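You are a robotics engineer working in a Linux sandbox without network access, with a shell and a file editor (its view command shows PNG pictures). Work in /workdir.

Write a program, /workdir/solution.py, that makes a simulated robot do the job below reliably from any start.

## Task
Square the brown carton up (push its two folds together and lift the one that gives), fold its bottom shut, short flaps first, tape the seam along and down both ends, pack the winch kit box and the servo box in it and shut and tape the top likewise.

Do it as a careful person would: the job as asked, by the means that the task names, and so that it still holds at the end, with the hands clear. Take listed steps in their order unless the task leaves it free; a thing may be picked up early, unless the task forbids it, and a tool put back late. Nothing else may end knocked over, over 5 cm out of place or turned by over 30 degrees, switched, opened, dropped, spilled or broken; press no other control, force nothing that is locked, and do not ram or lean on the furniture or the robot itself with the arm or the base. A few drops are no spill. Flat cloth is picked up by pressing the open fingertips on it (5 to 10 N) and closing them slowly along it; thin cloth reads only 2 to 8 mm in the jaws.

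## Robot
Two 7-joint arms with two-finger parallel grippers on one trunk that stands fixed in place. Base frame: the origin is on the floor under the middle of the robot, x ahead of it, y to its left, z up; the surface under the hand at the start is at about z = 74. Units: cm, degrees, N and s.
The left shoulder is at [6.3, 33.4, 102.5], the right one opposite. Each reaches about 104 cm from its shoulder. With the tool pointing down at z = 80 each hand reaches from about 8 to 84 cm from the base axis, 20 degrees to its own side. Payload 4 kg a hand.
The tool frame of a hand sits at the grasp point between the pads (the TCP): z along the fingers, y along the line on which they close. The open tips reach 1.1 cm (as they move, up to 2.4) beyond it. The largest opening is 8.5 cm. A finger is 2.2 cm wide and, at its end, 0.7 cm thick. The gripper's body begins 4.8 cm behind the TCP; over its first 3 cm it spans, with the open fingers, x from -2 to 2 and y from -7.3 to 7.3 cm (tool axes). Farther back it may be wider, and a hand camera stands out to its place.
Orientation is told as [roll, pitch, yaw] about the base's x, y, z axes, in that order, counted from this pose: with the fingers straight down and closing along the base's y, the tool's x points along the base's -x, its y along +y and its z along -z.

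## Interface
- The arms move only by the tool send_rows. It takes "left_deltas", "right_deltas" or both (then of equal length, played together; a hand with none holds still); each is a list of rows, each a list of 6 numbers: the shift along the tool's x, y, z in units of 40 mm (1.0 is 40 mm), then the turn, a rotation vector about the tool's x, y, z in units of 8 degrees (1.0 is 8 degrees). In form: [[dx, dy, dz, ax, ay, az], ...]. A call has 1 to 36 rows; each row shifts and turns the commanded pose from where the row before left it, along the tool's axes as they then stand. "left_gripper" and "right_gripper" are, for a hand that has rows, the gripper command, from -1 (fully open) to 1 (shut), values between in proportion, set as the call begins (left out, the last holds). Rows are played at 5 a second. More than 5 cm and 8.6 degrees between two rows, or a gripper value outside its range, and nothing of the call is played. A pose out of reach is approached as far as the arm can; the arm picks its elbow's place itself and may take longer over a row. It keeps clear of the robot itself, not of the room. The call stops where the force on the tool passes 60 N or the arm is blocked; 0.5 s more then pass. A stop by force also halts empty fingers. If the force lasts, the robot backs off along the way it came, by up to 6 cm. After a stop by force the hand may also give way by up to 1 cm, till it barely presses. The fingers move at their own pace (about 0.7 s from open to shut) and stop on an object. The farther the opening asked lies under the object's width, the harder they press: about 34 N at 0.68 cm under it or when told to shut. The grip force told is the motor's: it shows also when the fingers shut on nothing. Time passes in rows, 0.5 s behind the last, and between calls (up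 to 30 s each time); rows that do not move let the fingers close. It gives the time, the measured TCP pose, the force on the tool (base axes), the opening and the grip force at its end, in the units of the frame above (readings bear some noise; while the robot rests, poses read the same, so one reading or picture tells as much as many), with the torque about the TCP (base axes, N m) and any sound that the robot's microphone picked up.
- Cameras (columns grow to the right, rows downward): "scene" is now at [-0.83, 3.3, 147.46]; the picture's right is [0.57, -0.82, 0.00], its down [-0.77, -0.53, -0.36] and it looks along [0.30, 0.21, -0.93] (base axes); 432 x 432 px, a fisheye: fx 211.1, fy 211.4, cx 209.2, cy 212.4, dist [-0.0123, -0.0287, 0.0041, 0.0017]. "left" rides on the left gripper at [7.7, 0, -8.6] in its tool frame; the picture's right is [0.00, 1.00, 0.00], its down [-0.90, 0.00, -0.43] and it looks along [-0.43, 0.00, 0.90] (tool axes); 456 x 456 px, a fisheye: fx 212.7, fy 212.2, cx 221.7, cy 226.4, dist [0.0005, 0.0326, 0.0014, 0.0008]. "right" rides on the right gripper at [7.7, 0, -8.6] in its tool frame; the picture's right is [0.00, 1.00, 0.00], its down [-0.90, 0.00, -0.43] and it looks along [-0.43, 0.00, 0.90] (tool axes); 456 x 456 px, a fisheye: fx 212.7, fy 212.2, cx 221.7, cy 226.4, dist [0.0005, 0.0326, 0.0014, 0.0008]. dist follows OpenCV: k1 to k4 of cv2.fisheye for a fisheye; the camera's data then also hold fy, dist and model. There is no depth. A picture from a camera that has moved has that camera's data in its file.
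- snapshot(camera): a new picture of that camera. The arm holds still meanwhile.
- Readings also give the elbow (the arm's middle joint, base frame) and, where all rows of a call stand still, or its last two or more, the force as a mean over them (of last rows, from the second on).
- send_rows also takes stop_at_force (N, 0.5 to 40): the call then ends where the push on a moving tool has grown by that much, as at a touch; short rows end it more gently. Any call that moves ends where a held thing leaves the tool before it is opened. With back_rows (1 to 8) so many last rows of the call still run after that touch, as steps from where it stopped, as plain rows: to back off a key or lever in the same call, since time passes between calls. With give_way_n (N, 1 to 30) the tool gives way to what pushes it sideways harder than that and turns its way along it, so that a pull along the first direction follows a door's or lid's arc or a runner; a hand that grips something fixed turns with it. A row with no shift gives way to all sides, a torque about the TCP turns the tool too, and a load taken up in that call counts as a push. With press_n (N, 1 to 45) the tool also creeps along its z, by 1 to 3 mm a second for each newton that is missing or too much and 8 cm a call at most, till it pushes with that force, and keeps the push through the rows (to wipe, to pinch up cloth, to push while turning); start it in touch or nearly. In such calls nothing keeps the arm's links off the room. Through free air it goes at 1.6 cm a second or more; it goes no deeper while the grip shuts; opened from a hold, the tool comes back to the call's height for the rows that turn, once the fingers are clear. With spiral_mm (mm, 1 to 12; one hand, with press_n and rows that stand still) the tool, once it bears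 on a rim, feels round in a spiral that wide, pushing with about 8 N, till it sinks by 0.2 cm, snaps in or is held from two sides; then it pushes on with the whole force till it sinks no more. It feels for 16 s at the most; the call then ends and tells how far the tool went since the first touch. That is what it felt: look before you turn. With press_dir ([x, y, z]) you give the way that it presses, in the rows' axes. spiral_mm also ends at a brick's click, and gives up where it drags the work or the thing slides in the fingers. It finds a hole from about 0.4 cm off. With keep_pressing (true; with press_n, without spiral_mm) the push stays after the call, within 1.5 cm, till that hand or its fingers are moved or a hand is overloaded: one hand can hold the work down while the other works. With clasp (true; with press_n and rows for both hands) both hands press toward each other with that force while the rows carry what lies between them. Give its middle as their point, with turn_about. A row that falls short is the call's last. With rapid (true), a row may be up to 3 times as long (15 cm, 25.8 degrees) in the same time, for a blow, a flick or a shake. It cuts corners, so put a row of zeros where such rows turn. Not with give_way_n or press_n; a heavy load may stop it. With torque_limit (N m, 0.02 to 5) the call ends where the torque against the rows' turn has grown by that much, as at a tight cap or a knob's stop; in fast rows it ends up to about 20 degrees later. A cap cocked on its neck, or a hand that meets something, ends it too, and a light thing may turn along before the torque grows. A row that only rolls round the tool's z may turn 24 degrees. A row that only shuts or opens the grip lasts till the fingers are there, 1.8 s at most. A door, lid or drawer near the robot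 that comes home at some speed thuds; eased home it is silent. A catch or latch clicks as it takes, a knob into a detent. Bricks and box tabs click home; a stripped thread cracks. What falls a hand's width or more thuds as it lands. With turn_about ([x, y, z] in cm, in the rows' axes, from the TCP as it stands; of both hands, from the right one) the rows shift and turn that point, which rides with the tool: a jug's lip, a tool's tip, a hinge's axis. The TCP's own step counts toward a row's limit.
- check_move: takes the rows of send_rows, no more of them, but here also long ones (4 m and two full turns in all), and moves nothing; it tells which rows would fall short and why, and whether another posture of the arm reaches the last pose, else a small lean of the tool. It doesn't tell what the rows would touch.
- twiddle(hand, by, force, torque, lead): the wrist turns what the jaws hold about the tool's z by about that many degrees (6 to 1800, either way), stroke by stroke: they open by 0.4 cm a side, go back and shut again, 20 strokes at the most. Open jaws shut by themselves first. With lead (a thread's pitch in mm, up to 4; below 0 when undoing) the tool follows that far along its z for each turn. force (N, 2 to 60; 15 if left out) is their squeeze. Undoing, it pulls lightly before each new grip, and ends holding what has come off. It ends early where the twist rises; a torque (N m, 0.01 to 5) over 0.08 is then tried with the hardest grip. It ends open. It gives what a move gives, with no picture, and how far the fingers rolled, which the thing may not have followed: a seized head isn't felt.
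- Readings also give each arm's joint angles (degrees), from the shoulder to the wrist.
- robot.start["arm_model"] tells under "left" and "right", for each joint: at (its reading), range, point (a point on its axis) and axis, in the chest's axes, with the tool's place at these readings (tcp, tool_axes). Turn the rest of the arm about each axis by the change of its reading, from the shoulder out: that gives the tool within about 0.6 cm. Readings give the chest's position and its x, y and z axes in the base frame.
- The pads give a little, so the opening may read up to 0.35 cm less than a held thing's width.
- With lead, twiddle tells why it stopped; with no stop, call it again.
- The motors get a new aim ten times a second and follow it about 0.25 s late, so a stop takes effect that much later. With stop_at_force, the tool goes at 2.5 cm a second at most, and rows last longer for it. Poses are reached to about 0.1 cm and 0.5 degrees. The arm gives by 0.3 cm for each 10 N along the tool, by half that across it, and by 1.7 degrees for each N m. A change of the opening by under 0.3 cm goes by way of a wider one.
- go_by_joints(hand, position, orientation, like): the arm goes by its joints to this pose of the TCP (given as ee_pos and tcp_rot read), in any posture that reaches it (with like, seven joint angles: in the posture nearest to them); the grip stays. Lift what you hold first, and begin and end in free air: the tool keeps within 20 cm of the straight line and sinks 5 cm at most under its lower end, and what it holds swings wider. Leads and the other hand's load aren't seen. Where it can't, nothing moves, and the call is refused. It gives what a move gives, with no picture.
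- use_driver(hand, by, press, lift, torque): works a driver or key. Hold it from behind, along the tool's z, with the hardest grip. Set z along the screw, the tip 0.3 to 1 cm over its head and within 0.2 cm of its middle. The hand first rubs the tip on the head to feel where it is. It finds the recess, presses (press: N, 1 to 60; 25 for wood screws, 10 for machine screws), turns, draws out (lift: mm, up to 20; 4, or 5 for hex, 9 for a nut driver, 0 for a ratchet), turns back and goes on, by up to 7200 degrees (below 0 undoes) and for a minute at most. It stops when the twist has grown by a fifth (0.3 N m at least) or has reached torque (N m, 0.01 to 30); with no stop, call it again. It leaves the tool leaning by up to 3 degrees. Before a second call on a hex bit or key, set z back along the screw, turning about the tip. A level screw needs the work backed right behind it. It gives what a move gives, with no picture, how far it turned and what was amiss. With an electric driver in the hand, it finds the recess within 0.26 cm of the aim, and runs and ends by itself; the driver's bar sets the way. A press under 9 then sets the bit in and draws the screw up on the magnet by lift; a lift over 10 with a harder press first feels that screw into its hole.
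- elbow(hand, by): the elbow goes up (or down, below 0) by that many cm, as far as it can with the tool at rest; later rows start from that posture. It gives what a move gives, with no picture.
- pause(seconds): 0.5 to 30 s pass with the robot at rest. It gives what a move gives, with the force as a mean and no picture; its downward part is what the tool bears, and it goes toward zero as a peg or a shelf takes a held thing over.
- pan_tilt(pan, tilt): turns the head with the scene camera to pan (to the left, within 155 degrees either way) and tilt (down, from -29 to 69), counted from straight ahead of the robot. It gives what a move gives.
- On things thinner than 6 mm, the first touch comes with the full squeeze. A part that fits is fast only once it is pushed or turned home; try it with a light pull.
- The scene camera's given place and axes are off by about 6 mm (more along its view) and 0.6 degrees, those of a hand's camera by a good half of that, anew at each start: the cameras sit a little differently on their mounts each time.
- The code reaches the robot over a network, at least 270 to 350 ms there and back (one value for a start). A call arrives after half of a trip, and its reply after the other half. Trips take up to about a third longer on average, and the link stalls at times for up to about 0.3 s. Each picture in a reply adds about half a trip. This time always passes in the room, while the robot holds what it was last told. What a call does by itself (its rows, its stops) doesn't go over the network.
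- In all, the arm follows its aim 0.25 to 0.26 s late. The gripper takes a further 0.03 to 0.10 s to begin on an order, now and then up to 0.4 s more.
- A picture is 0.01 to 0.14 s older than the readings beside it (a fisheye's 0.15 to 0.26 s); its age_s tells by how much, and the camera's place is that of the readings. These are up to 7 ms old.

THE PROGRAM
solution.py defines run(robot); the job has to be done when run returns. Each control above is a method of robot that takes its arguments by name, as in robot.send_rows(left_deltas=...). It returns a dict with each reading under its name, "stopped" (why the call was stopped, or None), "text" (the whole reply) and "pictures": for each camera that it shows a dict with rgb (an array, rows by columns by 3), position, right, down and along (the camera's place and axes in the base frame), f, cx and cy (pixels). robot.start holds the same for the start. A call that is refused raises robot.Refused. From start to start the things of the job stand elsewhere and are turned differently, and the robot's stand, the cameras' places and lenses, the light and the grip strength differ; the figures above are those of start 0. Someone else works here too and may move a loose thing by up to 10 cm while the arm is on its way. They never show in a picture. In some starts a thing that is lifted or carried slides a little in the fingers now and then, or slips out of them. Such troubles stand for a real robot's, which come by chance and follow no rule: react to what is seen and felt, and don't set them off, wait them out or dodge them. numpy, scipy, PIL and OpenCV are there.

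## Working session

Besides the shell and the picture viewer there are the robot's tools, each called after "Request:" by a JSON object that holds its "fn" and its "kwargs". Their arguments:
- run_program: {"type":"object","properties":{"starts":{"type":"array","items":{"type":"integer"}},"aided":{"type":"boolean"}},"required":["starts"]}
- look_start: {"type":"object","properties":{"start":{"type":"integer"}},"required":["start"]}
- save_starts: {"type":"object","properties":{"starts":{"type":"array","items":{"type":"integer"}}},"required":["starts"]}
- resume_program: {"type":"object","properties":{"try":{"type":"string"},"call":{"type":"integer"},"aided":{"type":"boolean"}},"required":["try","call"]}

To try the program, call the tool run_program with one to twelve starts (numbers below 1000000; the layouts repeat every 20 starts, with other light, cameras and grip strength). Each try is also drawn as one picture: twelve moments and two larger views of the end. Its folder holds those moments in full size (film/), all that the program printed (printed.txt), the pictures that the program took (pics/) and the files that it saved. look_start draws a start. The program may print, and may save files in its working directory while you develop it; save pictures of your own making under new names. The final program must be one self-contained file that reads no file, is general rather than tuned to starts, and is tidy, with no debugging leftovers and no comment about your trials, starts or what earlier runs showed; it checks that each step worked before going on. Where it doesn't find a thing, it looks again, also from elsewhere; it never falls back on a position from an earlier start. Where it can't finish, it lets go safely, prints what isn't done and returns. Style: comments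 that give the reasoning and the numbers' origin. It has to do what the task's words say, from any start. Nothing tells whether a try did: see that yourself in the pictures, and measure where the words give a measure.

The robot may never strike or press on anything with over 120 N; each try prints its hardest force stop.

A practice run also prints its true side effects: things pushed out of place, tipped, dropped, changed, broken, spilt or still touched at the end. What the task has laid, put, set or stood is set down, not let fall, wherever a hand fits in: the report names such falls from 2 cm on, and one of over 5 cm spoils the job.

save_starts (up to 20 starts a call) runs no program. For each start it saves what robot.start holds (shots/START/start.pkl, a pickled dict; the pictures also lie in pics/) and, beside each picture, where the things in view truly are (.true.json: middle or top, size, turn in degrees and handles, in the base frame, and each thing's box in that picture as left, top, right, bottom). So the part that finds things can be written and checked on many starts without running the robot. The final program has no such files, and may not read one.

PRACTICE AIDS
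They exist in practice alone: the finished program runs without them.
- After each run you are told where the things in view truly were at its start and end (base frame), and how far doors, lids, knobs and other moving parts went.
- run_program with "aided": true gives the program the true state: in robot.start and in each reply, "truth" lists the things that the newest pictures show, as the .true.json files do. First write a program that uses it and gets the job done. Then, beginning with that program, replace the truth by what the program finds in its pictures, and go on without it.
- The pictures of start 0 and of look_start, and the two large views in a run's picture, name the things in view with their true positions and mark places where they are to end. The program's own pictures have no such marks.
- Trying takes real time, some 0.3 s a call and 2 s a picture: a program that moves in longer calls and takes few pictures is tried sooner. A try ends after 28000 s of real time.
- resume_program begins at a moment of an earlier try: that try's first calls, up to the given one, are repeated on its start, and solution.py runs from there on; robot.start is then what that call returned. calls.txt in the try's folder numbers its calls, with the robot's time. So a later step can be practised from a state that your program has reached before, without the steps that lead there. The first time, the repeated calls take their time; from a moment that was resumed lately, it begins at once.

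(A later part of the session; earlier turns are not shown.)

```bash
cd /workdir && cat src/p6_job.py
```

```text
# ------------------------------------------------------------------- the job

class Job:
    def __init__(self, robot):
        self.hands = Hands(robot)
        self.eyes = Eyes(self.hands)
        self.bench = None             # where the carton is worked on
        self.edge = None              # x of the table's front edge
        self.form = flat_carton()     # how the carton looks now
        self.carton = None
        self.on_flaps = True          # it stands on its open flaps, bottom up
        self.gun = self.gun_home = None
        self.boxes = {}
        self.way_back = []            # from the hand's place to where it took its load

    # ---- looking

    def watch(self, *hands):
        """Hands up at both sides, where their cameras see the carton past the fingers."""
        self.hands.reach({hand: [Pose(self.bench.point(up=34) + 24 * SIDE[hand] * Y,
                                      leaning(-SIDE[hand] * Y, 40))] for hand in hands or BOTH})

    def withdraw(self, by, height=31):
        """Each hand moves off by its shift and rises over the flaps."""
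        goals = {}
        for hand, shift in by.items():
            off = shifted(self.hands.aim[hand], shift)
            goals[hand] = [off, Pose(at_height(off.p, max(off.p[2], TABLE + height)), off.R)]
        self.hands.move(goals, step=3)

    def find(self, shape, guess, least, sight=None):
        """Looks for a thing near its last place, then on the whole table."""
        sight = sight or self.eyes.look()
        place, quality = sight.fit(shape, guess) if guess else (None, 0)
        if quality < least:
            place, quality = sight.search(shape)
        if quality < least:
            raise Trouble(f"the {shape.name} is not seen as it should be")
        return place.turned_near(guess.yaw) if guess and shape.period == 180 else place

    def find_carton(self, form=None, guess=None, sight=None):
        self.carton = self.find(form or self.form, guess or self.carton, 0.6, sight)
        self.form = form or self.form
        return self.carton

    def still_there(self):
        """A last look before touching the carton: somebody may have moved it meanwhile."""
        before = self.carton
        if self.find_carton().distance(before) > 1.5 or abs(self.carton.yaw - before.yaw) > 6:
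            raise Trouble("the carton has been moved")

    def survey(self):
        hands = self.hands
        hands.call("pan_tilt", pan=-10, tilt=55)
        hands.reach({LEFT: [Pose(vec(40, 26, TABLE + 32), leaning(-Y, 12))],
                     RIGHT: [Pose(vec(40, -48, TABLE + 32), leaning(Y, 12))]})
        sight = self.eyes.look()
        self.eyes.align_scene(sight, self.form, self.find_carton(sight=sight))
        self.carton = self.find_carton(sight=sight).turned_near(90)
        self.gun = self.gun_home = self.find(GUN, None, 0.45, sight)
        self.boxes = {box.shape.name: self.find(box.shape, None, 0.15, sight)
                      for box in (WINCH, SERVO)}
        self.edge = sight.table_edge()
        # Near the edge, for the gun needs room behind the carton; nearer than 37 the arm
        # folds up too far. The right hand needs 29 cm between the carton's middle and the gun.
        self.bench = Place(float(np.clip(self.edge + 14, 37, 46)), max(-14.0, self.gun.y + 29), 90.0)

    # ---- the boxes

    def box_grasp(self, box, place, ahead=0.0):
        """Across the box, 2.2 cm down its sides; its middle lies ahead toward the camera."""
        return putting(place.point(up=box.height - 2.2), frame(-Z, place.along),
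                       vec(ahead, 0, tip_length(box.width)))

    def pick(self, box, ahead, onward):
        """Takes a box with the left hand; onward gives the later poses for a grasp's place."""
        hands, name = self.hands, box.shape.name

        def plan(place):
            grasp = self.box_grasp(box, place, ahead)
            # From aside, on a side within easy reach, the camera sees the box without glare.
            aside = min((8 * place.along, 12 * place.across, -12 * place.across),
                        key=lambda by: np.linalg.norm(grasp.p + by - self.bench.point(along=40)))
            return [shifted(grasp, 14 * Z + aside), grasp] + onward(place)

        for _ in range(4):
            seen = self.boxes[name]
            place = max((seen.turned_near(0), seen.turned_near(180)),
                        key=lambda way: hands.lasting(LEFT, plan(way))[0] + 12 * cos(way.yaw))
            hands.reach({LEFT: plan(place)}, {LEFT: box.width + 2.4})
            self.boxes[name] = self.find(box.shape, seen, 0.15, self.eyes.look("scene", LEFT))
            if self.boxes[name].distance(seen) < 2.5:
                break
        place = self.boxes[name].turned_near(place.yaw)
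        grasp = self.box_grasp(box, place, ahead)
        hands.move({LEFT: [shifted(grasp, 10 * Z), shifted(grasp, 4 * Z)]})
        if hands.move({LEFT: grasp}, step=0.5, stop_at_force=5):
            raise Trouble(f"a finger met the {name}")
        self.grip(LEFT, box.width, name)
        self.way_back = [grasp]
        return place

    def grip(self, hand, width, name):
        self.hands.jaws({hand: SHUT})
        if abs(self.hands.gap(hand) - width) > 0.7:
            raise Trouble(f"the {name} is not in the fingers")
        self.hands.loaded.add(hand)

    def set_down(self, hand, pose, gap):
        """Lowers the load till it bears, and lets go; it must not bear far above the pose."""
        hands = self.hands
        hands.move({hand: shifted(pose, 1.5 * Z)}, step=0.5, stop_at_force=4)
        hands.move({hand: shifted(pose, -0.8 * Z)}, step=0.15, stop_at_force=3)
        if hands.pose(hand).p[2] > pose.p[2] + 1.2:
            raise Trouble("something is in the way of setting down")
        hands.loaded.discard(hand)
        hands.jaws({hand: gap})

    def free_spot(self, box, zone):
        """The nearest place on bare table where the box and the fingers round it have room."""
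        here = self.boxes[box.shape.name]
        grid = level_grid((self.edge, self.bench.x + 19), (self.bench.y, 42), TABLE, 1.0)
        free = np.any([np.isin(view.classes(grid), (PLAIN, BRIGHT, SHADE))
                       for view in self.eyes.look("scene", LEFT).views], axis=0).astype(np.uint8)
        other = next(place for place in self.boxes.values() if place is not here)
        for shape, value in ((outline(here, box.length / 2 + 2, box.width / 2 + 2), 1),
                             (outline(other, WINCH.length / 2, WINCH.width / 2), 0), (zone, 0)):
            cv2.fillConvexPoly(free, np.rint(shape - grid[0, 0, :2]).astype(np.int32)[:, ::-1], value)
        room = cv2.distanceTransform(np.pad(free, 1), cv2.DIST_L2, 5)[1:-1, 1:-1]
        lack = np.maximum(box.length / 2 + 3 - room, 0)
        cost = 30 * lack + np.linalg.norm(grid - here.point(), axis=2)
        x, y, _ = grid[np.unravel_index(cost.argmin(), cost.shape)]
        return Place(x, y, here.yaw)

    def make_room(self):
        """Sets the boxes aside where they lie in the way of the flat carton or the left finger."""
        goal = self.flat_goal()
        shapes = [outline(place, FOLD + 1, TUBE + 1) for place in glide(self.carton, goal, 5)[1:]]
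        zone = cv2.convexHull(np.vstack(shapes + [outline(goal, FOLD + 5, 4)]))[:, 0]
        for box in (WINCH, SERVO):
            name = box.shape.name
            if not cv2.intersectConvexConvex(
                    zone, outline(self.boxes[name], box.length / 2, box.width / 2))[0]:
                continue
            spot = self.free_spot(box, zone)
            place = self.pick(box, 0, lambda way: [self.box_grasp(box, spot._replace(yaw=way.yaw))])
            start, end = (self.box_grasp(box, at._replace(yaw=place.yaw)) for at in (place, spot))
            self.hands.move({LEFT: [shifted(start, 6 * Z), shifted(end, 6 * Z)]}, step=2)
            self.set_down(LEFT, end, box.width + 2)
            self.boxes[name] = spot
            self.withdraw({LEFT: 5 * Z}, 17)
        self.watch()
        self.find_carton()

    # ---- squaring up

    def flat_goal(self):
        """Squaring up takes the carton's middle 1.5 cm toward the fold that gives."""
        return self.bench._replace(y=self.bench.y + 1.5)

    def lay_straight(self):
        """Slides the flat carton to the bench under two fingertips."""
        hands, goal = self.hands, self.flat_goal()

        def tips(hand, place, up):
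            out = outward(place, hand, "short")
            return putting(place.point(up=up) + 12 * out, leaning(-out, 0), TIP)

        if self.carton.distance(goal) < 2 and abs(self.carton.yaw - goal.yaw) < 4:
            return
        hands.reach({hand: [tips(hand, self.carton, 18), tips(hand, self.carton, 1),
                            tips(hand, goal, 1)] for hand in BOTH}, dict.fromkeys(BOTH, SHUT))
        self.still_there()
        start = self.carton
        hands.move({hand: tips(hand, start, 3) for hand in BOTH})
        hands.move({hand: tips(hand, start, 0.5) for hand in BOTH}, step=0.3, stop_at_force=3)
        hands.play({hand: [hands.aim[hand]] * 4 for hand in BOTH}, press_n=11)
        hands.follow({hand: [tips(hand, place, 1) for place in glide(start, goal, 30)]
                      for hand in BOTH}, press_n=11)
        self.withdraw(dict.fromkeys(BOTH, 2 * Z), 18)
        if self.find_carton(guess=goal).distance(goal) > 3 or abs(self.carton.yaw - goal.yaw) > 7:
            raise Trouble("the flat carton did not follow")

    def square_up(self, lifter=RIGHT):
        """One fingertip backs a fold; the other hand pushes the opposite fold in and lifts it.

        Card springs back: only when bent on to about 135 degrees does the tube rest square.
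        """
        hands, flat = self.hands, self.carton
        backer = LEFT if lifter == RIGHT else RIGHT
        way = outward(flat, backer, "short")
        tube = Opening(flat.point() + way * FOLD, way)
        back = tube.backing(0)
        push = putting(tube.fold - way * (2 * FOLD + 2) + 0.25 * Z, leaning(way, -2), TIP_EDGE)
        astride = shifted(tube.lifting(7), -2 * way)
        clear = [shifted(tube.backing(112), 4 * way + 1.5 * Z),
                 putting(tube.fold + 6 * way + 14 * Z, leaning(-way, 25), TIP)]
        hands.reach({lifter: [shifted(push, 17 * Z), push, astride, tube.lifting(70),
                              tube.lifting(135)],
                     backer: [shifted(back, 17 * Z), back, tube.backing(70)] + clear},
                    dict.fromkeys(BOTH, SHUT))
        self.still_there()
        down = {backer: shifted(back, 1.2 * way), lifter: push}
        hands.move({hand: shifted(pose, 2.5 * Z) for hand, pose in down.items()})
        if hands.move(down, step=0.4, stop_at_force=6) and hands.pose(backer).p[2] > back.p[2] + 0.3:
            raise Trouble("a finger came down on the carton")
        hands.move({backer: back, lifter: push}, step=0.5)

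        def lift(*stages):
            if not hands.shift({lifter: 5 * way}, step=0.3, stop_at_force=4):
                raise Trouble("the carton's fold was not felt")
            for rise, force in stages:
                here = hands.aim[lifter]
                hands.press(lifter, between(here, shifted(here, rise * Z), 0.25), way, force)
                self.eyes.look("scene")  #DEV

        # The creases break at about 25 N, and only under an upright finger; once they are open,
        # a light push keeps the fold on it. Let go, the fold stays some 3 cm up.
        lift((2.5, 28), (3.5, 8))
        hands.shift({lifter: -2.5 * Z - 2.5 * way}, step=0.7)
        hands.move({lifter: [shifted(hands.aim[lifter], 4 * Z), shifted(astride, 6 * Z)]},
                   {lifter: Opening.GAP})
        self.eyes.look("scene")  #DEV
        hands.move({lifter: astride}, step=1)
        lift((4.3, 9))
        angles = np.arange(24, 113, 2.5)
        if hands.move({backer: list(map(tube.backing, angles)),
                       lifter: list(map(tube.lifting, angles))}, stop_at_force=25):
            raise Trouble("the carton did not open")
        self.eyes.look("scene")  #DEV
        hands.play({lifter: [tube.lifting(a) for a in range(113, 121)],
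                    backer: between(hands.aim[backer], clear[0], 0.8)})
        hands.move({backer: clear[1]})
        self.eyes.look("scene")  #DEV
        hands.play({lifter: [tube.lifting(a) for a in np.arange(121, 141, 1.2)]}, stop_at_force=12)
        self.eyes.look("scene")  #DEV
        hands.move({lifter: [tube.lifting(a) for a in range(130, 84, -2)]})
        self.eyes.look("scene")  #DEV
        self.withdraw({lifter: 3 * Z - 2 * way, backer: 2 * way}, 26)
        self.watch()
        self.find_carton(lying_carton(), Place(*(tube.fold - 19 * way)[:2], flat.yaw))

    # ---- turning

    def turn(self, start, end, rolls, walls):
        """Clasps the carton at the point start, turns it in the air and sets it down at end."""
        hands, carton = self.hands, self.carton
        half = (WIDTH if walls == "long" else LENGTH) / 2 + CARD / 2
        axis = outward(carton, LEFT, walls)

        def pose(hand, middle, roll, clear=0.0):
            return clasp_pose(middle, axis * SIDE[hand], half + clear, axis, roll)

        # No corner is more than 17 cm from the axis.
        lifted, over = at_height(start, TABLE + 18.5), at_height(end, TABLE + 18.5)
        steps = int(abs(rolls[1] - rolls[0]) / 5)
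        way = ([(p, rolls[0]) for p in np.linspace(start, lifted, 8)]
               + list(zip(np.linspace(lifted, over, steps), np.linspace(*rolls, steps)))
               + [(p, rolls[1]) for p in np.linspace(over, end + Z, 7)]
               + [(p, rolls[1]) for p in np.linspace(end + 0.7 * Z, end - 0.1 * Z, 4)])
        ready = {hand: pose(hand, start, rolls[0], 3.5) for hand in BOTH}
        hands.reach({hand: [Pose(at_height(ready[hand].p, TABLE + 27), ready[hand].R), ready[hand]]
                     + [pose(hand, *stage) for stage in way[7::3]] for hand in (RIGHT, LEFT)},
                    dict.fromkeys(BOTH, CLASP_GAP))
        self.still_there()
        hands.move(ready, step=2.5)
        hands.move({hand: pose(hand, start, rolls[0], -1.5) for hand in BOTH},
                   step=0.4, stop_at_force=2.5)
        hands.play({hand: [hands.aim[hand]] * 4 for hand in BOTH}, clasp=True, press_n=8)
        span = (hands.pose(LEFT).p - hands.pose(RIGHT).p) @ axis
        if abs(span - (pose(LEFT, start, rolls[0]).p - pose(RIGHT, start, rolls[0]).p) @ axis) > 1.5:
            raise Trouble("the carton is not between the hands")
        hands.follow({hand: [pose(hand, *stage) for stage in way] for hand in BOTH},
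                     clasp=True, press_n=8)
        hands.shift({hand: 3 * SIDE[hand] * axis for hand in BOTH}, step=0.7)
        self.withdraw({hand: 3 * SIDE[hand] * axis for hand in BOTH})
        self.watch()

    def stand_up(self):
        """A quarter turn stands the tube on one end's flaps, with the other end's flaps up."""
        high = 1.0                    # over the tube's middle, to keep the hands off the gun
        ahead = np.cross(outward(self.carton, LEFT, "short"), Z)
        self.turn(self.carton.point(up=WIDTH / 2 + high), self.bench.point(up=TUBE) + high * ahead,
                  (0, 90), "short")
        self.find_carton(standing_carton(True), self.bench._replace(yaw=self.carton.yaw))

    def turn_over(self):
        """Half a turn onto the taped bottom. Held 2.5 cm from the open rim, it starts and
        ends high enough for level hands."""
        self.turn(self.carton.point(up=FLAP + 2.5), self.bench.point(up=rim_height(False) - 2.5),
                  (180, 0), "long")
        self.on_flaps = False
        self.find_carton(standing_carton(False), self.bench._replace(yaw=self.carton.yaw))

    def swivel(self, yaw, form):
        """Turns the standing carton on the spot by a long flap, so both hands face a flap."""
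        # The flap in hand goes between the side that faces the robot and the right side.
        hands, start, goal = self.hands, self.carton.turned_near(-40), self.bench._replace(yaw=yaw)

        def pinch(place):
            return Pose(place.point(0, -WIDTH / 2, rim_height(self.on_flaps) + 4.5),
                        frame(-Z, place.along))

        path = [pinch(place) for place in glide(start, goal, 30)]
        hands.reach({RIGHT: [shifted(path[0], 12 * Z)] + path[::4]}, {RIGHT: 5.5})
        self.still_there()
        hands.move({RIGHT: shifted(path[0], 6 * Z)})
        if hands.move({RIGHT: path[0]}, step=0.5, stop_at_force=4):
            raise Trouble("a finger met the flap's edge")
        hands.jaws({RIGHT: SHUT})
        hands.play({RIGHT: path})
        hands.jaws({RIGHT: 4})
        self.withdraw({RIGHT: 7 * Z})
        self.watch()
        if abs(self.find_carton(form, goal).yaw - yaw) > 8 or self.carton.distance(goal) > 3:
            raise Trouble("the carton did not follow")

    # ---- flaps

    def fold(self, walls, radius, leans, angle):
        """Folds two opposite flaps at once, so that their pushes on the light carton cancel."""
        hands, carton = self.hands, self.carton
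        half = (WIDTH if walls == "long" else LENGTH) / 2
        rim = rim_height(self.on_flaps) + (0.1 if walls == "long" else -0.25)

        def poses(hand, angles, clear=0.0):
            out = outward(carton, hand, walls)
            return [flap_pose(carton.point(up=rim) + out * half, -out, a, radius,
                              np.interp(a, [100, 160], leans), clear) for a in angles]

        ready = {hand: poses(hand, [0], 3)[0] for hand in BOTH}
        hands.reach({hand: [shifted(ready[hand], 9 * Z), ready[hand]] + poses(hand, [90, angle])
                     for hand in (RIGHT, LEFT)}, dict.fromkeys(BOTH, SHUT))
        self.still_there()
        hands.move(ready, step=2)
        angles = np.linspace(0, angle, int(angle / 4.6))
        jammed = hands.move({hand: poses(hand, angles) for hand in BOTH}, stop_at_force=14)
        reached = min(angles[np.argmin([np.linalg.norm(pose.p - hands.pose(hand).p)
                                        for pose in poses(hand, angles)])] for hand in BOTH)
        # Back the way they came, as far as the flaps spring up.
        back = np.linspace(reached, max(reached - 70, 0), 10)
        hands.move({hand: poses(hand, back) for hand in BOTH})
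        self.withdraw({hand: 3 * Z + 3 * outward(carton, hand, walls) for hand in BOTH})
        self.watch()
        if jammed and reached < angle - 12:
            raise Trouble(f"the {walls} flaps jammed")

    def fold_short(self):
        """They spring back by 64 degrees; from 159 they rest flat, under the long flaps' way."""
        self.fold("short", 5.5, (20, 5), 159)
        self.find_carton(standing_carton(self.on_flaps, 95))

    def fold_long(self):
        """They stop on the short flaps and spring back to 50 degrees."""
        self.fold("long", 5.0, (30, 30), 96)
        self.find_carton(standing_carton(self.on_flaps, 95, 50))

    def spread_flaps(self):
        """Bends the long flaps outward: hand and camera are a little wider than the carton."""
        hands, carton = self.hands, self.carton

        def tip(hand, out, up):
            way = outward(carton, hand, "long")
            return putting(carton.point(up=rim_height(False) + up) + out * way, leaning(-way, 25), TIP)

        hands.reach({hand: [tip(hand, 8, 17), tip(hand, 4, 5), tip(hand, 8, 5)]
                     for hand in (RIGHT, LEFT)}, dict.fromkeys(BOTH, SHUT))
        self.still_there()
        hands.move({hand: tip(hand, 4, 9) for hand in BOTH})
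        # Pushed out by 21 degrees, they rest at 11 and give 1.5 cm a side.
        hands.move({hand: [tip(hand, 4, 5), tip(hand, 8, 5), tip(hand, 5, 5), tip(hand, 5, 9)]
                    for hand in BOTH}, step=0.6)
        self.withdraw(dict.fromkeys(BOTH, 2 * Z))
        self.watch()
        self.find_carton(standing_carton(False, 0, -11))

    # ---- packing

    def pack(self, box, on):
        """Sets a box crosswise in the middle, where the short flaps can swing down past it."""
        hands = self.hands
        # The hand spans 5.5 cm behind the fingers and 8.4 toward the camera: centre that span.
        ahead = 1.45

        def inside(way):
            place = self.carton._replace(yaw=self.carton.yaw + 90).turned_near(way)
            pose = shifted(self.box_grasp(box, place, ahead), (CARD + on) * Z)
            return [Pose(at_height(pose.p, TABLE + 26), pose.R), pose]

        def carry(place):
            """Up and beside the carton. The camera then turns to the side that it is nearer to."""
            grasp = self.box_grasp(box, place, ahead)
            return ([shifted(grasp, 7 * Z), Pose(self.bench.point(along=27, up=26), grasp.R)]
                    + inside(math.copysign(90, wrap(place.yaw))))

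        place = self.pick(box, ahead, carry)
        hands.move({LEFT: carry(place)[:2]}, step=2)
        self.way_back = carry(place)[1::-1] + self.way_back
        self.find_carton(sight=self.eyes.look("scene", RIGHT))
        over, down = carry(place)[2:]
        hands.move({LEFT: over}, step=2, turn=6)
        self.way_back.insert(0, over)
        self.set_down(LEFT, down, box.width + 1.2)
        hands.move({LEFT: over}, step=1.5)
        self.withdraw({LEFT: 0 * Z})
        self.watch()
        self.find_carton()

    # ---- taping

    def seam(self):
        return Seam(self.carton, rim_height(self.on_flaps) + 0.3)

    def take_gun(self):
        hands, seam = self.hands, self.seam()
        for _ in range(4):
            seen = self.gun
            carry = carry_poses(seen, seam)
            hands.reach({RIGHT: [shifted(carry[0], 16 * Z)] + carry
                         + [seam.pose(13, -6, 90), seam.pose(-7, 1, 70), seam.pose(-12.5, -6, 44)]},
                        {RIGHT: 6})
            self.gun = self.find(GUN, seen, 0.45, self.eyes.look("scene", RIGHT))
            if self.gun.distance(seen) < 2.5:
                break
        grasp, raised, drawn_in, laid_over, upright = carry_poses(self.gun, seam)
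        hands.move({RIGHT: shifted(grasp, 5 * Z)})
        if hands.move({RIGHT: grasp}, step=0.5, stop_at_force=5):
            raise Trouble("a finger met the tape gun")
        self.grip(RIGHT, HANDLE, "tape gun")
        self.way_back = [grasp]
        hands.move({RIGHT: shifted(grasp, 2 * Z)}, step=0.5)
        hands.move({RIGHT: [raised, drawn_in]}, step=3)
        self.way_back = [drawn_in, raised, grasp]
        self.find_carton(sight=self.eyes.look("scene", LEFT))
        # Turning about a point 10 cm up the hand keeps the wrist within its reach.
        path = (between(drawn_in, laid_over, 3, 6)
                + between(laid_over, upright, 2, 5, pivot=-10 * Z))
        hands.play({RIGHT: path})
        self.way_back = path[::-1] + self.way_back

    def put_gun_back(self):
        hands = self.hands
        *path, grasp = self.way_back
        hands.move({RIGHT: path + [shifted(grasp, 3 * Z)]}, step=3, turn=6)
        self.set_down(RIGHT, grasp, 6)
        self.withdraw({RIGHT: 5 * Z}, 22)

    def hold_pose(self, point, inward, lean, gap):
        """Open left fingertips on the flaps; the hand leans out of the gun's way."""
        pose = putting(point, leaning(inward, lean), vec(1.1, 0, tip_length(gap)))
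        return Pose(pose.p, pose.R @ rot(Z, 180))

    def roll(self, seam, s, up, slope, push, force, step=0.7, turn=2.5):
        """Rolls to s or up, whichever is given, pressing the roller on along push."""
        here = self.hands.aim[RIGHT]
        now = seam.roller(here)
        goal = seam.pose(now[0] if s is None else s, now[1] if up is None else up, slope)
        path = between(here, goal, step, turn, pivot=GRIP.T @ (ROLLER - GRASP))
        self.hands.press(RIGHT, path + path[-1:] * (4 - len(path)), push, force)

    def tape(self):
        """One strip: up the far wall, along the seam toward the robot and down the near wall.

        Tape sticks where the roller presses with over 4.5 N; over 11 N the gun pries the
        fingers open.
        """
        hands = self.hands
        self.take_gun()
        seam, radius = self.seam(), ROLLER_RADIUS
        along, across = seam.along, seam.across
        # First a finger on each flap, near the seam's end; then both on the left one, by its hinge.
        astride = self.hold_pose(seam.middle - 6.5 * along, unit(along - across), 20, 8)
        aside = self.hold_pose(seam.middle + 5.8 * across, -across, 35, 7)
        hands.move({RIGHT: seam.pose(15, 9, 90)}, step=3)
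        hands.reach({LEFT: [shifted(astride, 12 * Z + 18 * across), shifted(astride, 12 * Z),
                            astride, aside]}, {LEFT: 8})
        hands.move({LEFT: [shifted(astride, 12 * Z), shifted(astride, 6 * Z)]})
        hands.move({LEFT: astride}, step=0.4, stop_at_force=14)
        hands.press(LEFT, [hands.aim[LEFT]] * 4, -Z, 14, keep_pressing=True)

        hands.move({RIGHT: [seam.pose(15, 9, 90), seam.pose(14.5, -6, 90)]}, step=2)
        if not hands.move({RIGHT: seam.pose(10.5, -6, 90)}, step=0.3, stop_at_force=3):
            raise Trouble("the roller did not meet the carton's end")
        far = seam.roller(hands.pose(RIGHT))[0] - radius + 0.2
        near = far - LENGTH - CARD
        hands.heard.clear()
        self.roll(seam, None, -6, 90, -along, 6)
        self.roll(seam, None, 0, 90, -along, 6, step=0.4)
        hands.follow({RIGHT: [seam.pose(radius * cos(a), radius * sin(a), 90)
                              for a in np.linspace(0, 90, 10)]},
                     press_n=7, press_dir=(hands.aim[RIGHT].R.T @ unit(-along - Z)).tolist())
        self.roll(seam, far - 6.3, None, 90, -Z, 8)

        hands.jaws({LEFT: OPEN})
        hands.shift({LEFT: 5 * Z}, step=1.5)
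        hands.move({LEFT: [shifted(hands.aim[LEFT], 12 * across + 3 * Z),
                           shifted(aside, 5 * Z + 5 * across), shifted(aside, Z)]}, {LEFT: 7}, step=3)
        hands.press(LEFT, [hands.aim[LEFT]] * 7, -Z, 12, keep_pressing=True)

        # A steep gun puts the least twist on the fingers, but at the near wall it must slope
        # under 48 degrees, or its blade touches first.
        for s, slope, force in ((13.2, 80, 9), (4.2, 70, 9), (2.2, 58, 10), (0.4, 44, 10)):
            self.roll(seam, near + s, None, slope, -Z, force)
        # Round the edge, and in a hop past the lip that the long flaps' ends make there.
        top = seam.roller(hands.pose(RIGHT))[1] - radius
        hands.move({RIGHT: [seam.pose(near - radius * sin(a), top + radius * cos(a), 44)
                            for a in (0, 20, 40, 60, 75)]
                    + [seam.pose(near - 1.8, up, 44) for up in (top - 0.4, top - 1.2)]}, step=0.4)
        self.roll(seam, None, None, 44, along, 6)
        self.roll(seam, None, top - 5.6, 44, along, 6, step=0.4)
        for slope in range(50, 71, 4):
            if any("snap" in sound for sound in hands.heard):
                break
            self.roll(seam, None, None, slope, along, 5, turn=1.5)
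        s, up = seam.roller(hands.pose(RIGHT))
        hands.move({RIGHT: [seam.pose(s - 2, up, 55), seam.pose(near - 4, 2, 60),
                            seam.pose(near - 4, 9, 60)]}, step=1, turn=3)
        hands.shift({LEFT: 3 * Z}, step=1)
        self.withdraw({LEFT: 6 * across})
        self.watch(LEFT)
        self.put_gun_back()
        self.watch()
        self.find_carton(standing_carton(self.on_flaps, 90, 90))

    # ---- the whole

    def steps(self):
        def shut(end):
            return [(f"fold the {end}'s short flaps", self.fold_short),
                    ("turn the seam toward the robot",
                     lambda: self.swivel(SEAM_YAW, standing_carton(self.on_flaps, 95))),
                    (f"fold the {end}'s long flaps", self.fold_long),
                    (f"tape the {end}", self.tape)]

        return ([("find the things", self.survey), ("make room", self.make_room),
                 ("lay the flat carton straight", self.lay_straight),
                 ("square the carton up", self.square_up), ("stand the carton up", self.stand_up)]
                + shut("bottom")
                + [("turn the carton over", self.turn_over), ("spread the flaps", self.spread_flaps),
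                   ("pack the winch kit box", lambda: self.pack(WINCH, 0.0)),
                   ("pack the servo box", lambda: self.pack(SERVO, WINCH.height)),
                   ("turn the short flaps toward the hands",
                    lambda: self.swivel(-90, standing_carton(False, 0, -5)))]
                + shut("top"))
```

```bash
cd /workdir && cat src/p0_head.py src/p1_arm.py src/p2_hands.py
```

```text
"""Erect a flat carton, tape its bottom, pack two boxes in it and tape its top.

Units are cm, degrees and N; places are in the robot's base frame.
"""
import itertools
import math
from collections import namedtuple

import cv2
import numpy as np
from scipy.optimize import minimize
from scipy.spatial.transform import Rotation

X, Y, Z = np.eye(3)
LEFT, RIGHT = BOTH = ("left", "right")
SIDE = {LEFT: 1.0, RIGHT: -1.0}
TABLE = 74.0

Pose = namedtuple("Pose", "p R")


class Trouble(Exception):
    """A step did not go as planned; the caller may clear the hands and try again."""


# ------------------------------------------------------------------ geometry

def vec(*parts):
    return np.array(parts, float)


def unit(v):
    return np.asarray(v, float) / np.linalg.norm(v)


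def sin(deg):
    return math.sin(math.radians(deg))


def cos(deg):
    return math.cos(math.radians(deg))


def wrap(deg, period=360.0):
    return (deg + period / 2) % period - period / 2


def heading(deg):
    """The level direction that is turned by deg from straight ahead."""
    return vec(cos(deg), sin(deg), 0)


def at_height(p, z):
    return vec(p[0], p[1], z)


def rot(axis, deg):
    x, y, z = axis
    c, s = cos(deg), sin(deg)
    k = 1 - c
    return np.array([[c + x * x * k, x * y * k - z * s, x * z * k + y * s],
                     [y * x * k + z * s, c + y * y * k, y * z * k - x * s],
                     [z * x * k - y * s, z * y * k + x * s, c + z * z * k]])


def turn_of(R):
    """Rotation vector of R, in degrees."""
    v = vec(R[2, 1] - R[1, 2], R[0, 2] - R[2, 0], R[1, 0] - R[0, 1]) / 2
    s, c = np.linalg.norm(v), (np.trace(R) - 1) / 2
    if s < 1e-4:
        return np.degrees(v) if c > 0 else Rotation.from_matrix(R).as_rotvec(degrees=True)
    return v / s * math.degrees(math.atan2(s, c))


def frame(z, x):
    """Tool axes with the fingers along z and the camera's side as near to x as can be."""
    z = unit(z)
    x = unit(x - z * (x @ z))
    return np.column_stack([x, np.cross(z, x), z])


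def leaning(inward, deg):
    """Tool axes with the fingers pointing down and by deg inward, the camera outside."""
    return frame(inward * sin(deg) - Z * cos(deg), -inward * cos(deg) - Z * sin(deg))


def shifted(pose, by):
    return Pose(pose.p + by, pose.R)


def between(a, b, step=4.0, turn=7.5, pivot=np.zeros(3)):
    """Poses from a (left out) to b; the point pivot (tool axes) goes in a straight line."""
    twist = turn_of(a.R.T @ b.R)
    angle = np.linalg.norm(twist)
    start, end = a.p + a.R @ pivot, b.p + b.R @ pivot
    way = np.linalg.norm(end - start) + math.radians(angle) * np.linalg.norm(pivot)
    count = max(1, math.ceil(way / step - 1e-6), math.ceil(angle / turn - 1e-6))
    poses = []
    for u in np.arange(1, count + 1) / count:
        R = a.R @ rot(twist / angle, angle * u) if angle > 1e-6 else b.R
        poses.append(Pose(start + (end - start) * u - R @ pivot, R))
    return poses


def through(*poses, **pace):
    return [pose for a, b in zip(poses, poses[1:]) for pose in between(a, b, **pace)]


# ---------------------------------------------------------------- kinematics

class Arm:
    """One arm's kinematics, used to choose a posture that lasts through a whole step."""

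    def __init__(self, start, hand):
        model, chest = start["arm_model"][hand], np.array(start["chest position"])
        self.side = SIDE[hand]
        self.zero = np.array(model["at"])
        self.low, self.high = np.array(model["range"]).T
        self.points = np.array(model["point"]) + chest
        self.axes = np.array([unit(axis) for axis in model["axis"]])
        tool_x, _, tool_z = np.array(model["tool_axes"])
        self.tool = Pose(np.array(model["tcp"]) + chest, frame(tool_z, tool_x))

    def forward(self, q):
        """The tool's pose, and a point and the direction of each joint's axis."""
        R, shift = np.eye(3), np.zeros(3)
        points, axes = np.empty((7, 3)), np.empty((7, 3))
        for i, angle in enumerate(q - self.zero):
            points[i], axes[i] = R @ self.points[i] + shift, R @ self.axes[i]
            R = R @ rot(self.axes[i], angle)
            shift = points[i] - R @ self.points[i]
        return Pose(R @ self.tool.p + shift, R @ self.tool.R), points, axes

    def solve(self, pose, q, rounds=12):
        """Least joint motion from q to the pose, which is how the robot follows rows.

        Gives the angles, the joint points and the Jacobian, or None if out of reach.
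        """
        for _ in range(rounds):
            tool, points, axes = self.forward(q)
            # Lengths count in units of the hand's 30 cm, to weigh like angles.
            error = np.r_[(pose.p - tool.p) / 30, np.radians(turn_of(pose.R @ tool.R.T))]
            J = np.vstack([np.cross(axes, tool.p - points).T / 30, axes.T])
            size = np.linalg.norm(error)
            if size < 3e-3:
                return q, points, J
            step = J.T @ np.linalg.solve(J @ J.T + 1e-3 * np.eye(6), error)
            q = q + np.degrees(step) * min(1.0, 0.5 / size)
        return None

    def margin(self, q):
        return min(np.min(q - self.low), np.min(self.high - q))

    def postures(self, pose):
        """Postures at the pose, with the elbow swung round step by step, wrist bent either way."""
        seeds = (vec(0, 35, swing, 90, 0, 70, 0) for swing in (0, -60, 60))
        first = next(filter(None, (self.solve(pose, q, 60) for q in seeds)), None)
        found = [first[0]] if first else []
        for way in (1, -1) if first else ():
            q, _, J = first
            idle = np.linalg.svd(J)[2][-1] * way
            for _ in range(22):
                result = self.solve(pose, q + 14 * idle)
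                if not result or result[1][3, 2] < TABLE + 20:
                    break
                q, _, J = result
                new = np.linalg.svd(J)[2][-1]
                idle = new if new @ idle > 0 else -new
                found.append(q)
        # Half turns of the joints on both sides of a hinge mirror that hinge's angle.
        found = [q if q[1] > 0 else q * [1, -1, 1, 1, 1, 1, 1] + [180, 0, 180, 0, 0, 0, 0]
                 for q in found]
        found += [q * [1, 1, 1, 1, 1, -1, 1] + [0, 0, 0, 0, 180, 0, 180] for q in found]
        return [q for q in map(wrap, found) if self.margin(q) > 1]

    def merit(self, q, path):
        """How well a posture lasts along a path; about the least joint margin in degrees."""
        worst = 25.0
        for pose in path:
            result = self.solve(pose, q)
            if not result:
                return -math.inf
            q, points, _ = result
            ahead, out, up = points[3] * [1, self.side, 1]
            # The elbow stays up, clear of the head and of the other arm. The left one
            # also stays within the robot's own width: a wall may stand on that side.
            worst = min(worst, self.margin(q), 1.5 * (up - 95), 1.5 * (out - 8), 2 * ahead + 10,
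                        4 * (46 - out) if self.side > 0 else worst)
        return worst

    def plan(self, path, now, as_is):
        """The best merit and its posture at the path's start; None where rows do as well."""
        def worth(q):
            # Flipping the wrist swings the hand wide, so it has to bring a real gain.
            flip = 14 * (q[5] * now[5] < 0)
            return self.merit(q, path) - flip - 0.012 * np.abs(q - now).sum()
        best = max(self.postures(path[0]), key=worth, default=None)
        if best is None or worth(best) <= as_is:
            return as_is, None
        return self.merit(best, path), best

# -------------------------------------------------------------------- motion

DOWN = np.diag([-1.0, 1.0, -1.0])     # tool axes at roll, pitch and yaw 0
OPEN, SHUT = 8.5, 0.0


def tip_length(gap):
    """How far the fingertips reach beyond the TCP; they swing back as they open."""
    return float(np.interp(gap, [0, 3, 5, 7, 8.5], [2.4, 2.3, 2.05, 1.6, 1.1]))


def putting(point, R, part):
    """The pose with axes R that puts a part of the hand (tool axes) at the point."""
    return Pose(point - R @ part, R)


class Hands:
    """Moves the hands along poses in the base frame and keeps the newest readings."""

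    def __init__(self, robot):
        self.robot = robot
        self.reading = robot.start
        self.arm = {hand: Arm(robot.start, hand) for hand in BOTH}
        self.aim = {hand: self.pose(hand) for hand in BOTH}
        self.loaded = set()           # hands that hold something
        self.heard = []

    def pose(self, hand):
        angles = self.reading[hand + "_tcp_rot"]
        return Pose(vec(*self.reading[hand + "_ee_pos"]),
                    Rotation.from_euler("xyz", angles, degrees=True).as_matrix() @ DOWN)

    def force(self, hand):
        return vec(*self.reading[hand + "_wrist_force"])

    def gap(self, hand):
        return self.reading[hand + "_finger_gap"]

    def joints(self, hand):
        return vec(*self.reading[hand + "_joint angles"])

    def call(self, name, keep=(), **arguments):
        """Calls the robot. Hands not named in keep take their next rows from where they are."""
        try:
            self.reading = getattr(self.robot, name)(**arguments)
        except self.robot.Refused as refusal:
            raise Trouble(f"{name} was refused: {refusal}") from None
        for hand in BOTH:
            if hand not in keep or self.reading["stopped"]:
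                self.aim[hand] = self.pose(hand)
        self.heard += [line for line in self.reading["text"].splitlines() if "heard" in line]
        return self.reading["stopped"]

    def rows(self, hand, path):
        poses = [self.aim[hand]] + path
        return [np.r_[a.R.T @ (b.p - a.p) / 4, turn_of(a.R.T @ b.R) / 8].tolist()
                for a, b in zip(poses, poses[1:])]

    def play(self, paths, gaps=None, **options):
        """Plays a path for one hand or both. Tells whether a wanted touch ended it."""
        count = max(map(len, paths.values()))
        paths = {hand: path + path[-1:] * (count - len(path)) for hand, path in paths.items()}
        feeling = "press_n" in options
        arguments = {hand + "_deltas": self.rows(hand, path[:36]) for hand, path in paths.items()}
        for hand, gap in (gaps or {}).items():
            arguments[hand + "_gripper"] = 1 - 2 * gap / OPEN
        stopped = self.call("send_rows", keep=() if feeling else paths, **arguments, **options)
        if stopped and "left the tool" in stopped:
            if self.loaded & set(paths):
                raise Trouble("the load slipped out of the hand")
            # Empty fingers that come off a surface give the same stop: go on.
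            return self.play({hand: self.rest_of(hand, path) for hand, path in paths.items()},
                             gaps, **options)
        if stopped:
            if "stop_at_force" in options:
                return True
            raise Trouble(stopped)
        for hand, path in paths.items() if not feeling else ():
            self.aim[hand] = path[:36][-1]
            miss = np.linalg.norm(self.pose(hand).p - self.aim[hand].p)
            # Unloaded, the hand is where it aims, so the sum of the rows cannot drift.
            if miss > 2.5 or hand not in self.loaded and np.linalg.norm(self.force(hand)) < 2.5:
                self.aim[hand] = self.pose(hand)
            if miss > 2.5:
                raise Trouble(f"the {hand} hand fell {miss:.0f} cm short")
        if count > 36:
            return self.play({hand: path[36:] for hand, path in paths.items()}, **options)
        return False

    def follow(self, paths, **options):
        """Makes the steps of these paths from wherever pressing has taken each hand."""
        for first in range(0, len(next(iter(paths.values()))) - 1, 36):
            self.aim.update({hand: path[first] for hand, path in paths.items()})
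            self.play({hand: path[first + 1:first + 37] for hand, path in paths.items()}, **options)

    def rest_of(self, hand, path):
        here = self.aim[hand]
        nearest = np.argmin([np.linalg.norm(pose.p - here.p) for pose in path])
        return between(here, path[nearest]) + path[nearest + 1:]

    def move(self, goals, gaps=None, step=4.0, turn=7.5, **options):
        """Moves each hand straight to its goal, or through its list of goals."""
        paths = {hand: through(self.aim[hand], *(goal if isinstance(goal, list) else [goal]),
                               step=step, turn=turn) for hand, goal in goals.items()}
        return self.play(paths, gaps, **options)

    def shift(self, shifts, **options):
        return self.move({hand: shifted(self.aim[hand], by) for hand, by in shifts.items()},
                         **options)

    def jaws(self, gaps):
        self.play({hand: [self.aim[hand]] for hand in gaps}, gaps)

    def press(self, hand, path, direction, force, **options):
        """Follows the path while pushing along direction (base axes) with that force."""
        self.play({hand: path}, press_n=force,
                  press_dir=(self.aim[hand].R.T @ direction).tolist(), **options)

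    def lasting(self, hand, poses):
        """How well the present posture lasts through these poses, and the best posture for them."""
        arm, now = self.arm[hand], self.joints(hand)
        path = poses[:1] + through(*poses, step=9, turn=18)
        as_is = arm.merit(now, between(self.aim[hand], poses[0], 9, 18) + path)
        # 12 degrees of margin cover what the robot's own choice of elbow adds.
        return (as_is, None) if as_is >= 12 else arm.plan(path, now, as_is)

    def reach(self, plans, gaps=None):
        """Takes each hand to the first of its poses, in a posture that lasts through the rest.

        Rows are preferred: they go straight, while a move by the joints swings out.
        """
        for hand, poses in plans.items():
            merit, posture = self.lasting(hand, poses)
            if merit == -math.inf:
                raise Trouble(f"the {hand} hand cannot reach {np.round(poses[0].p)}")
            if posture is not None:
                angles = Rotation.from_matrix(poses[0].R @ DOWN).as_euler("xyz", degrees=True)
                stopped = self.call("go_by_joints", hand=hand, position=poses[0].p.tolist(),
                                    orientation=angles.tolist(), like=posture.tolist())
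                if stopped:
                    raise Trouble(stopped)
        self.move({hand: poses[0] for hand, poses in plans.items()}, gaps)

    def picture(self, camera):
        return self.robot.snapshot(camera=camera)["pictures"][camera]
```

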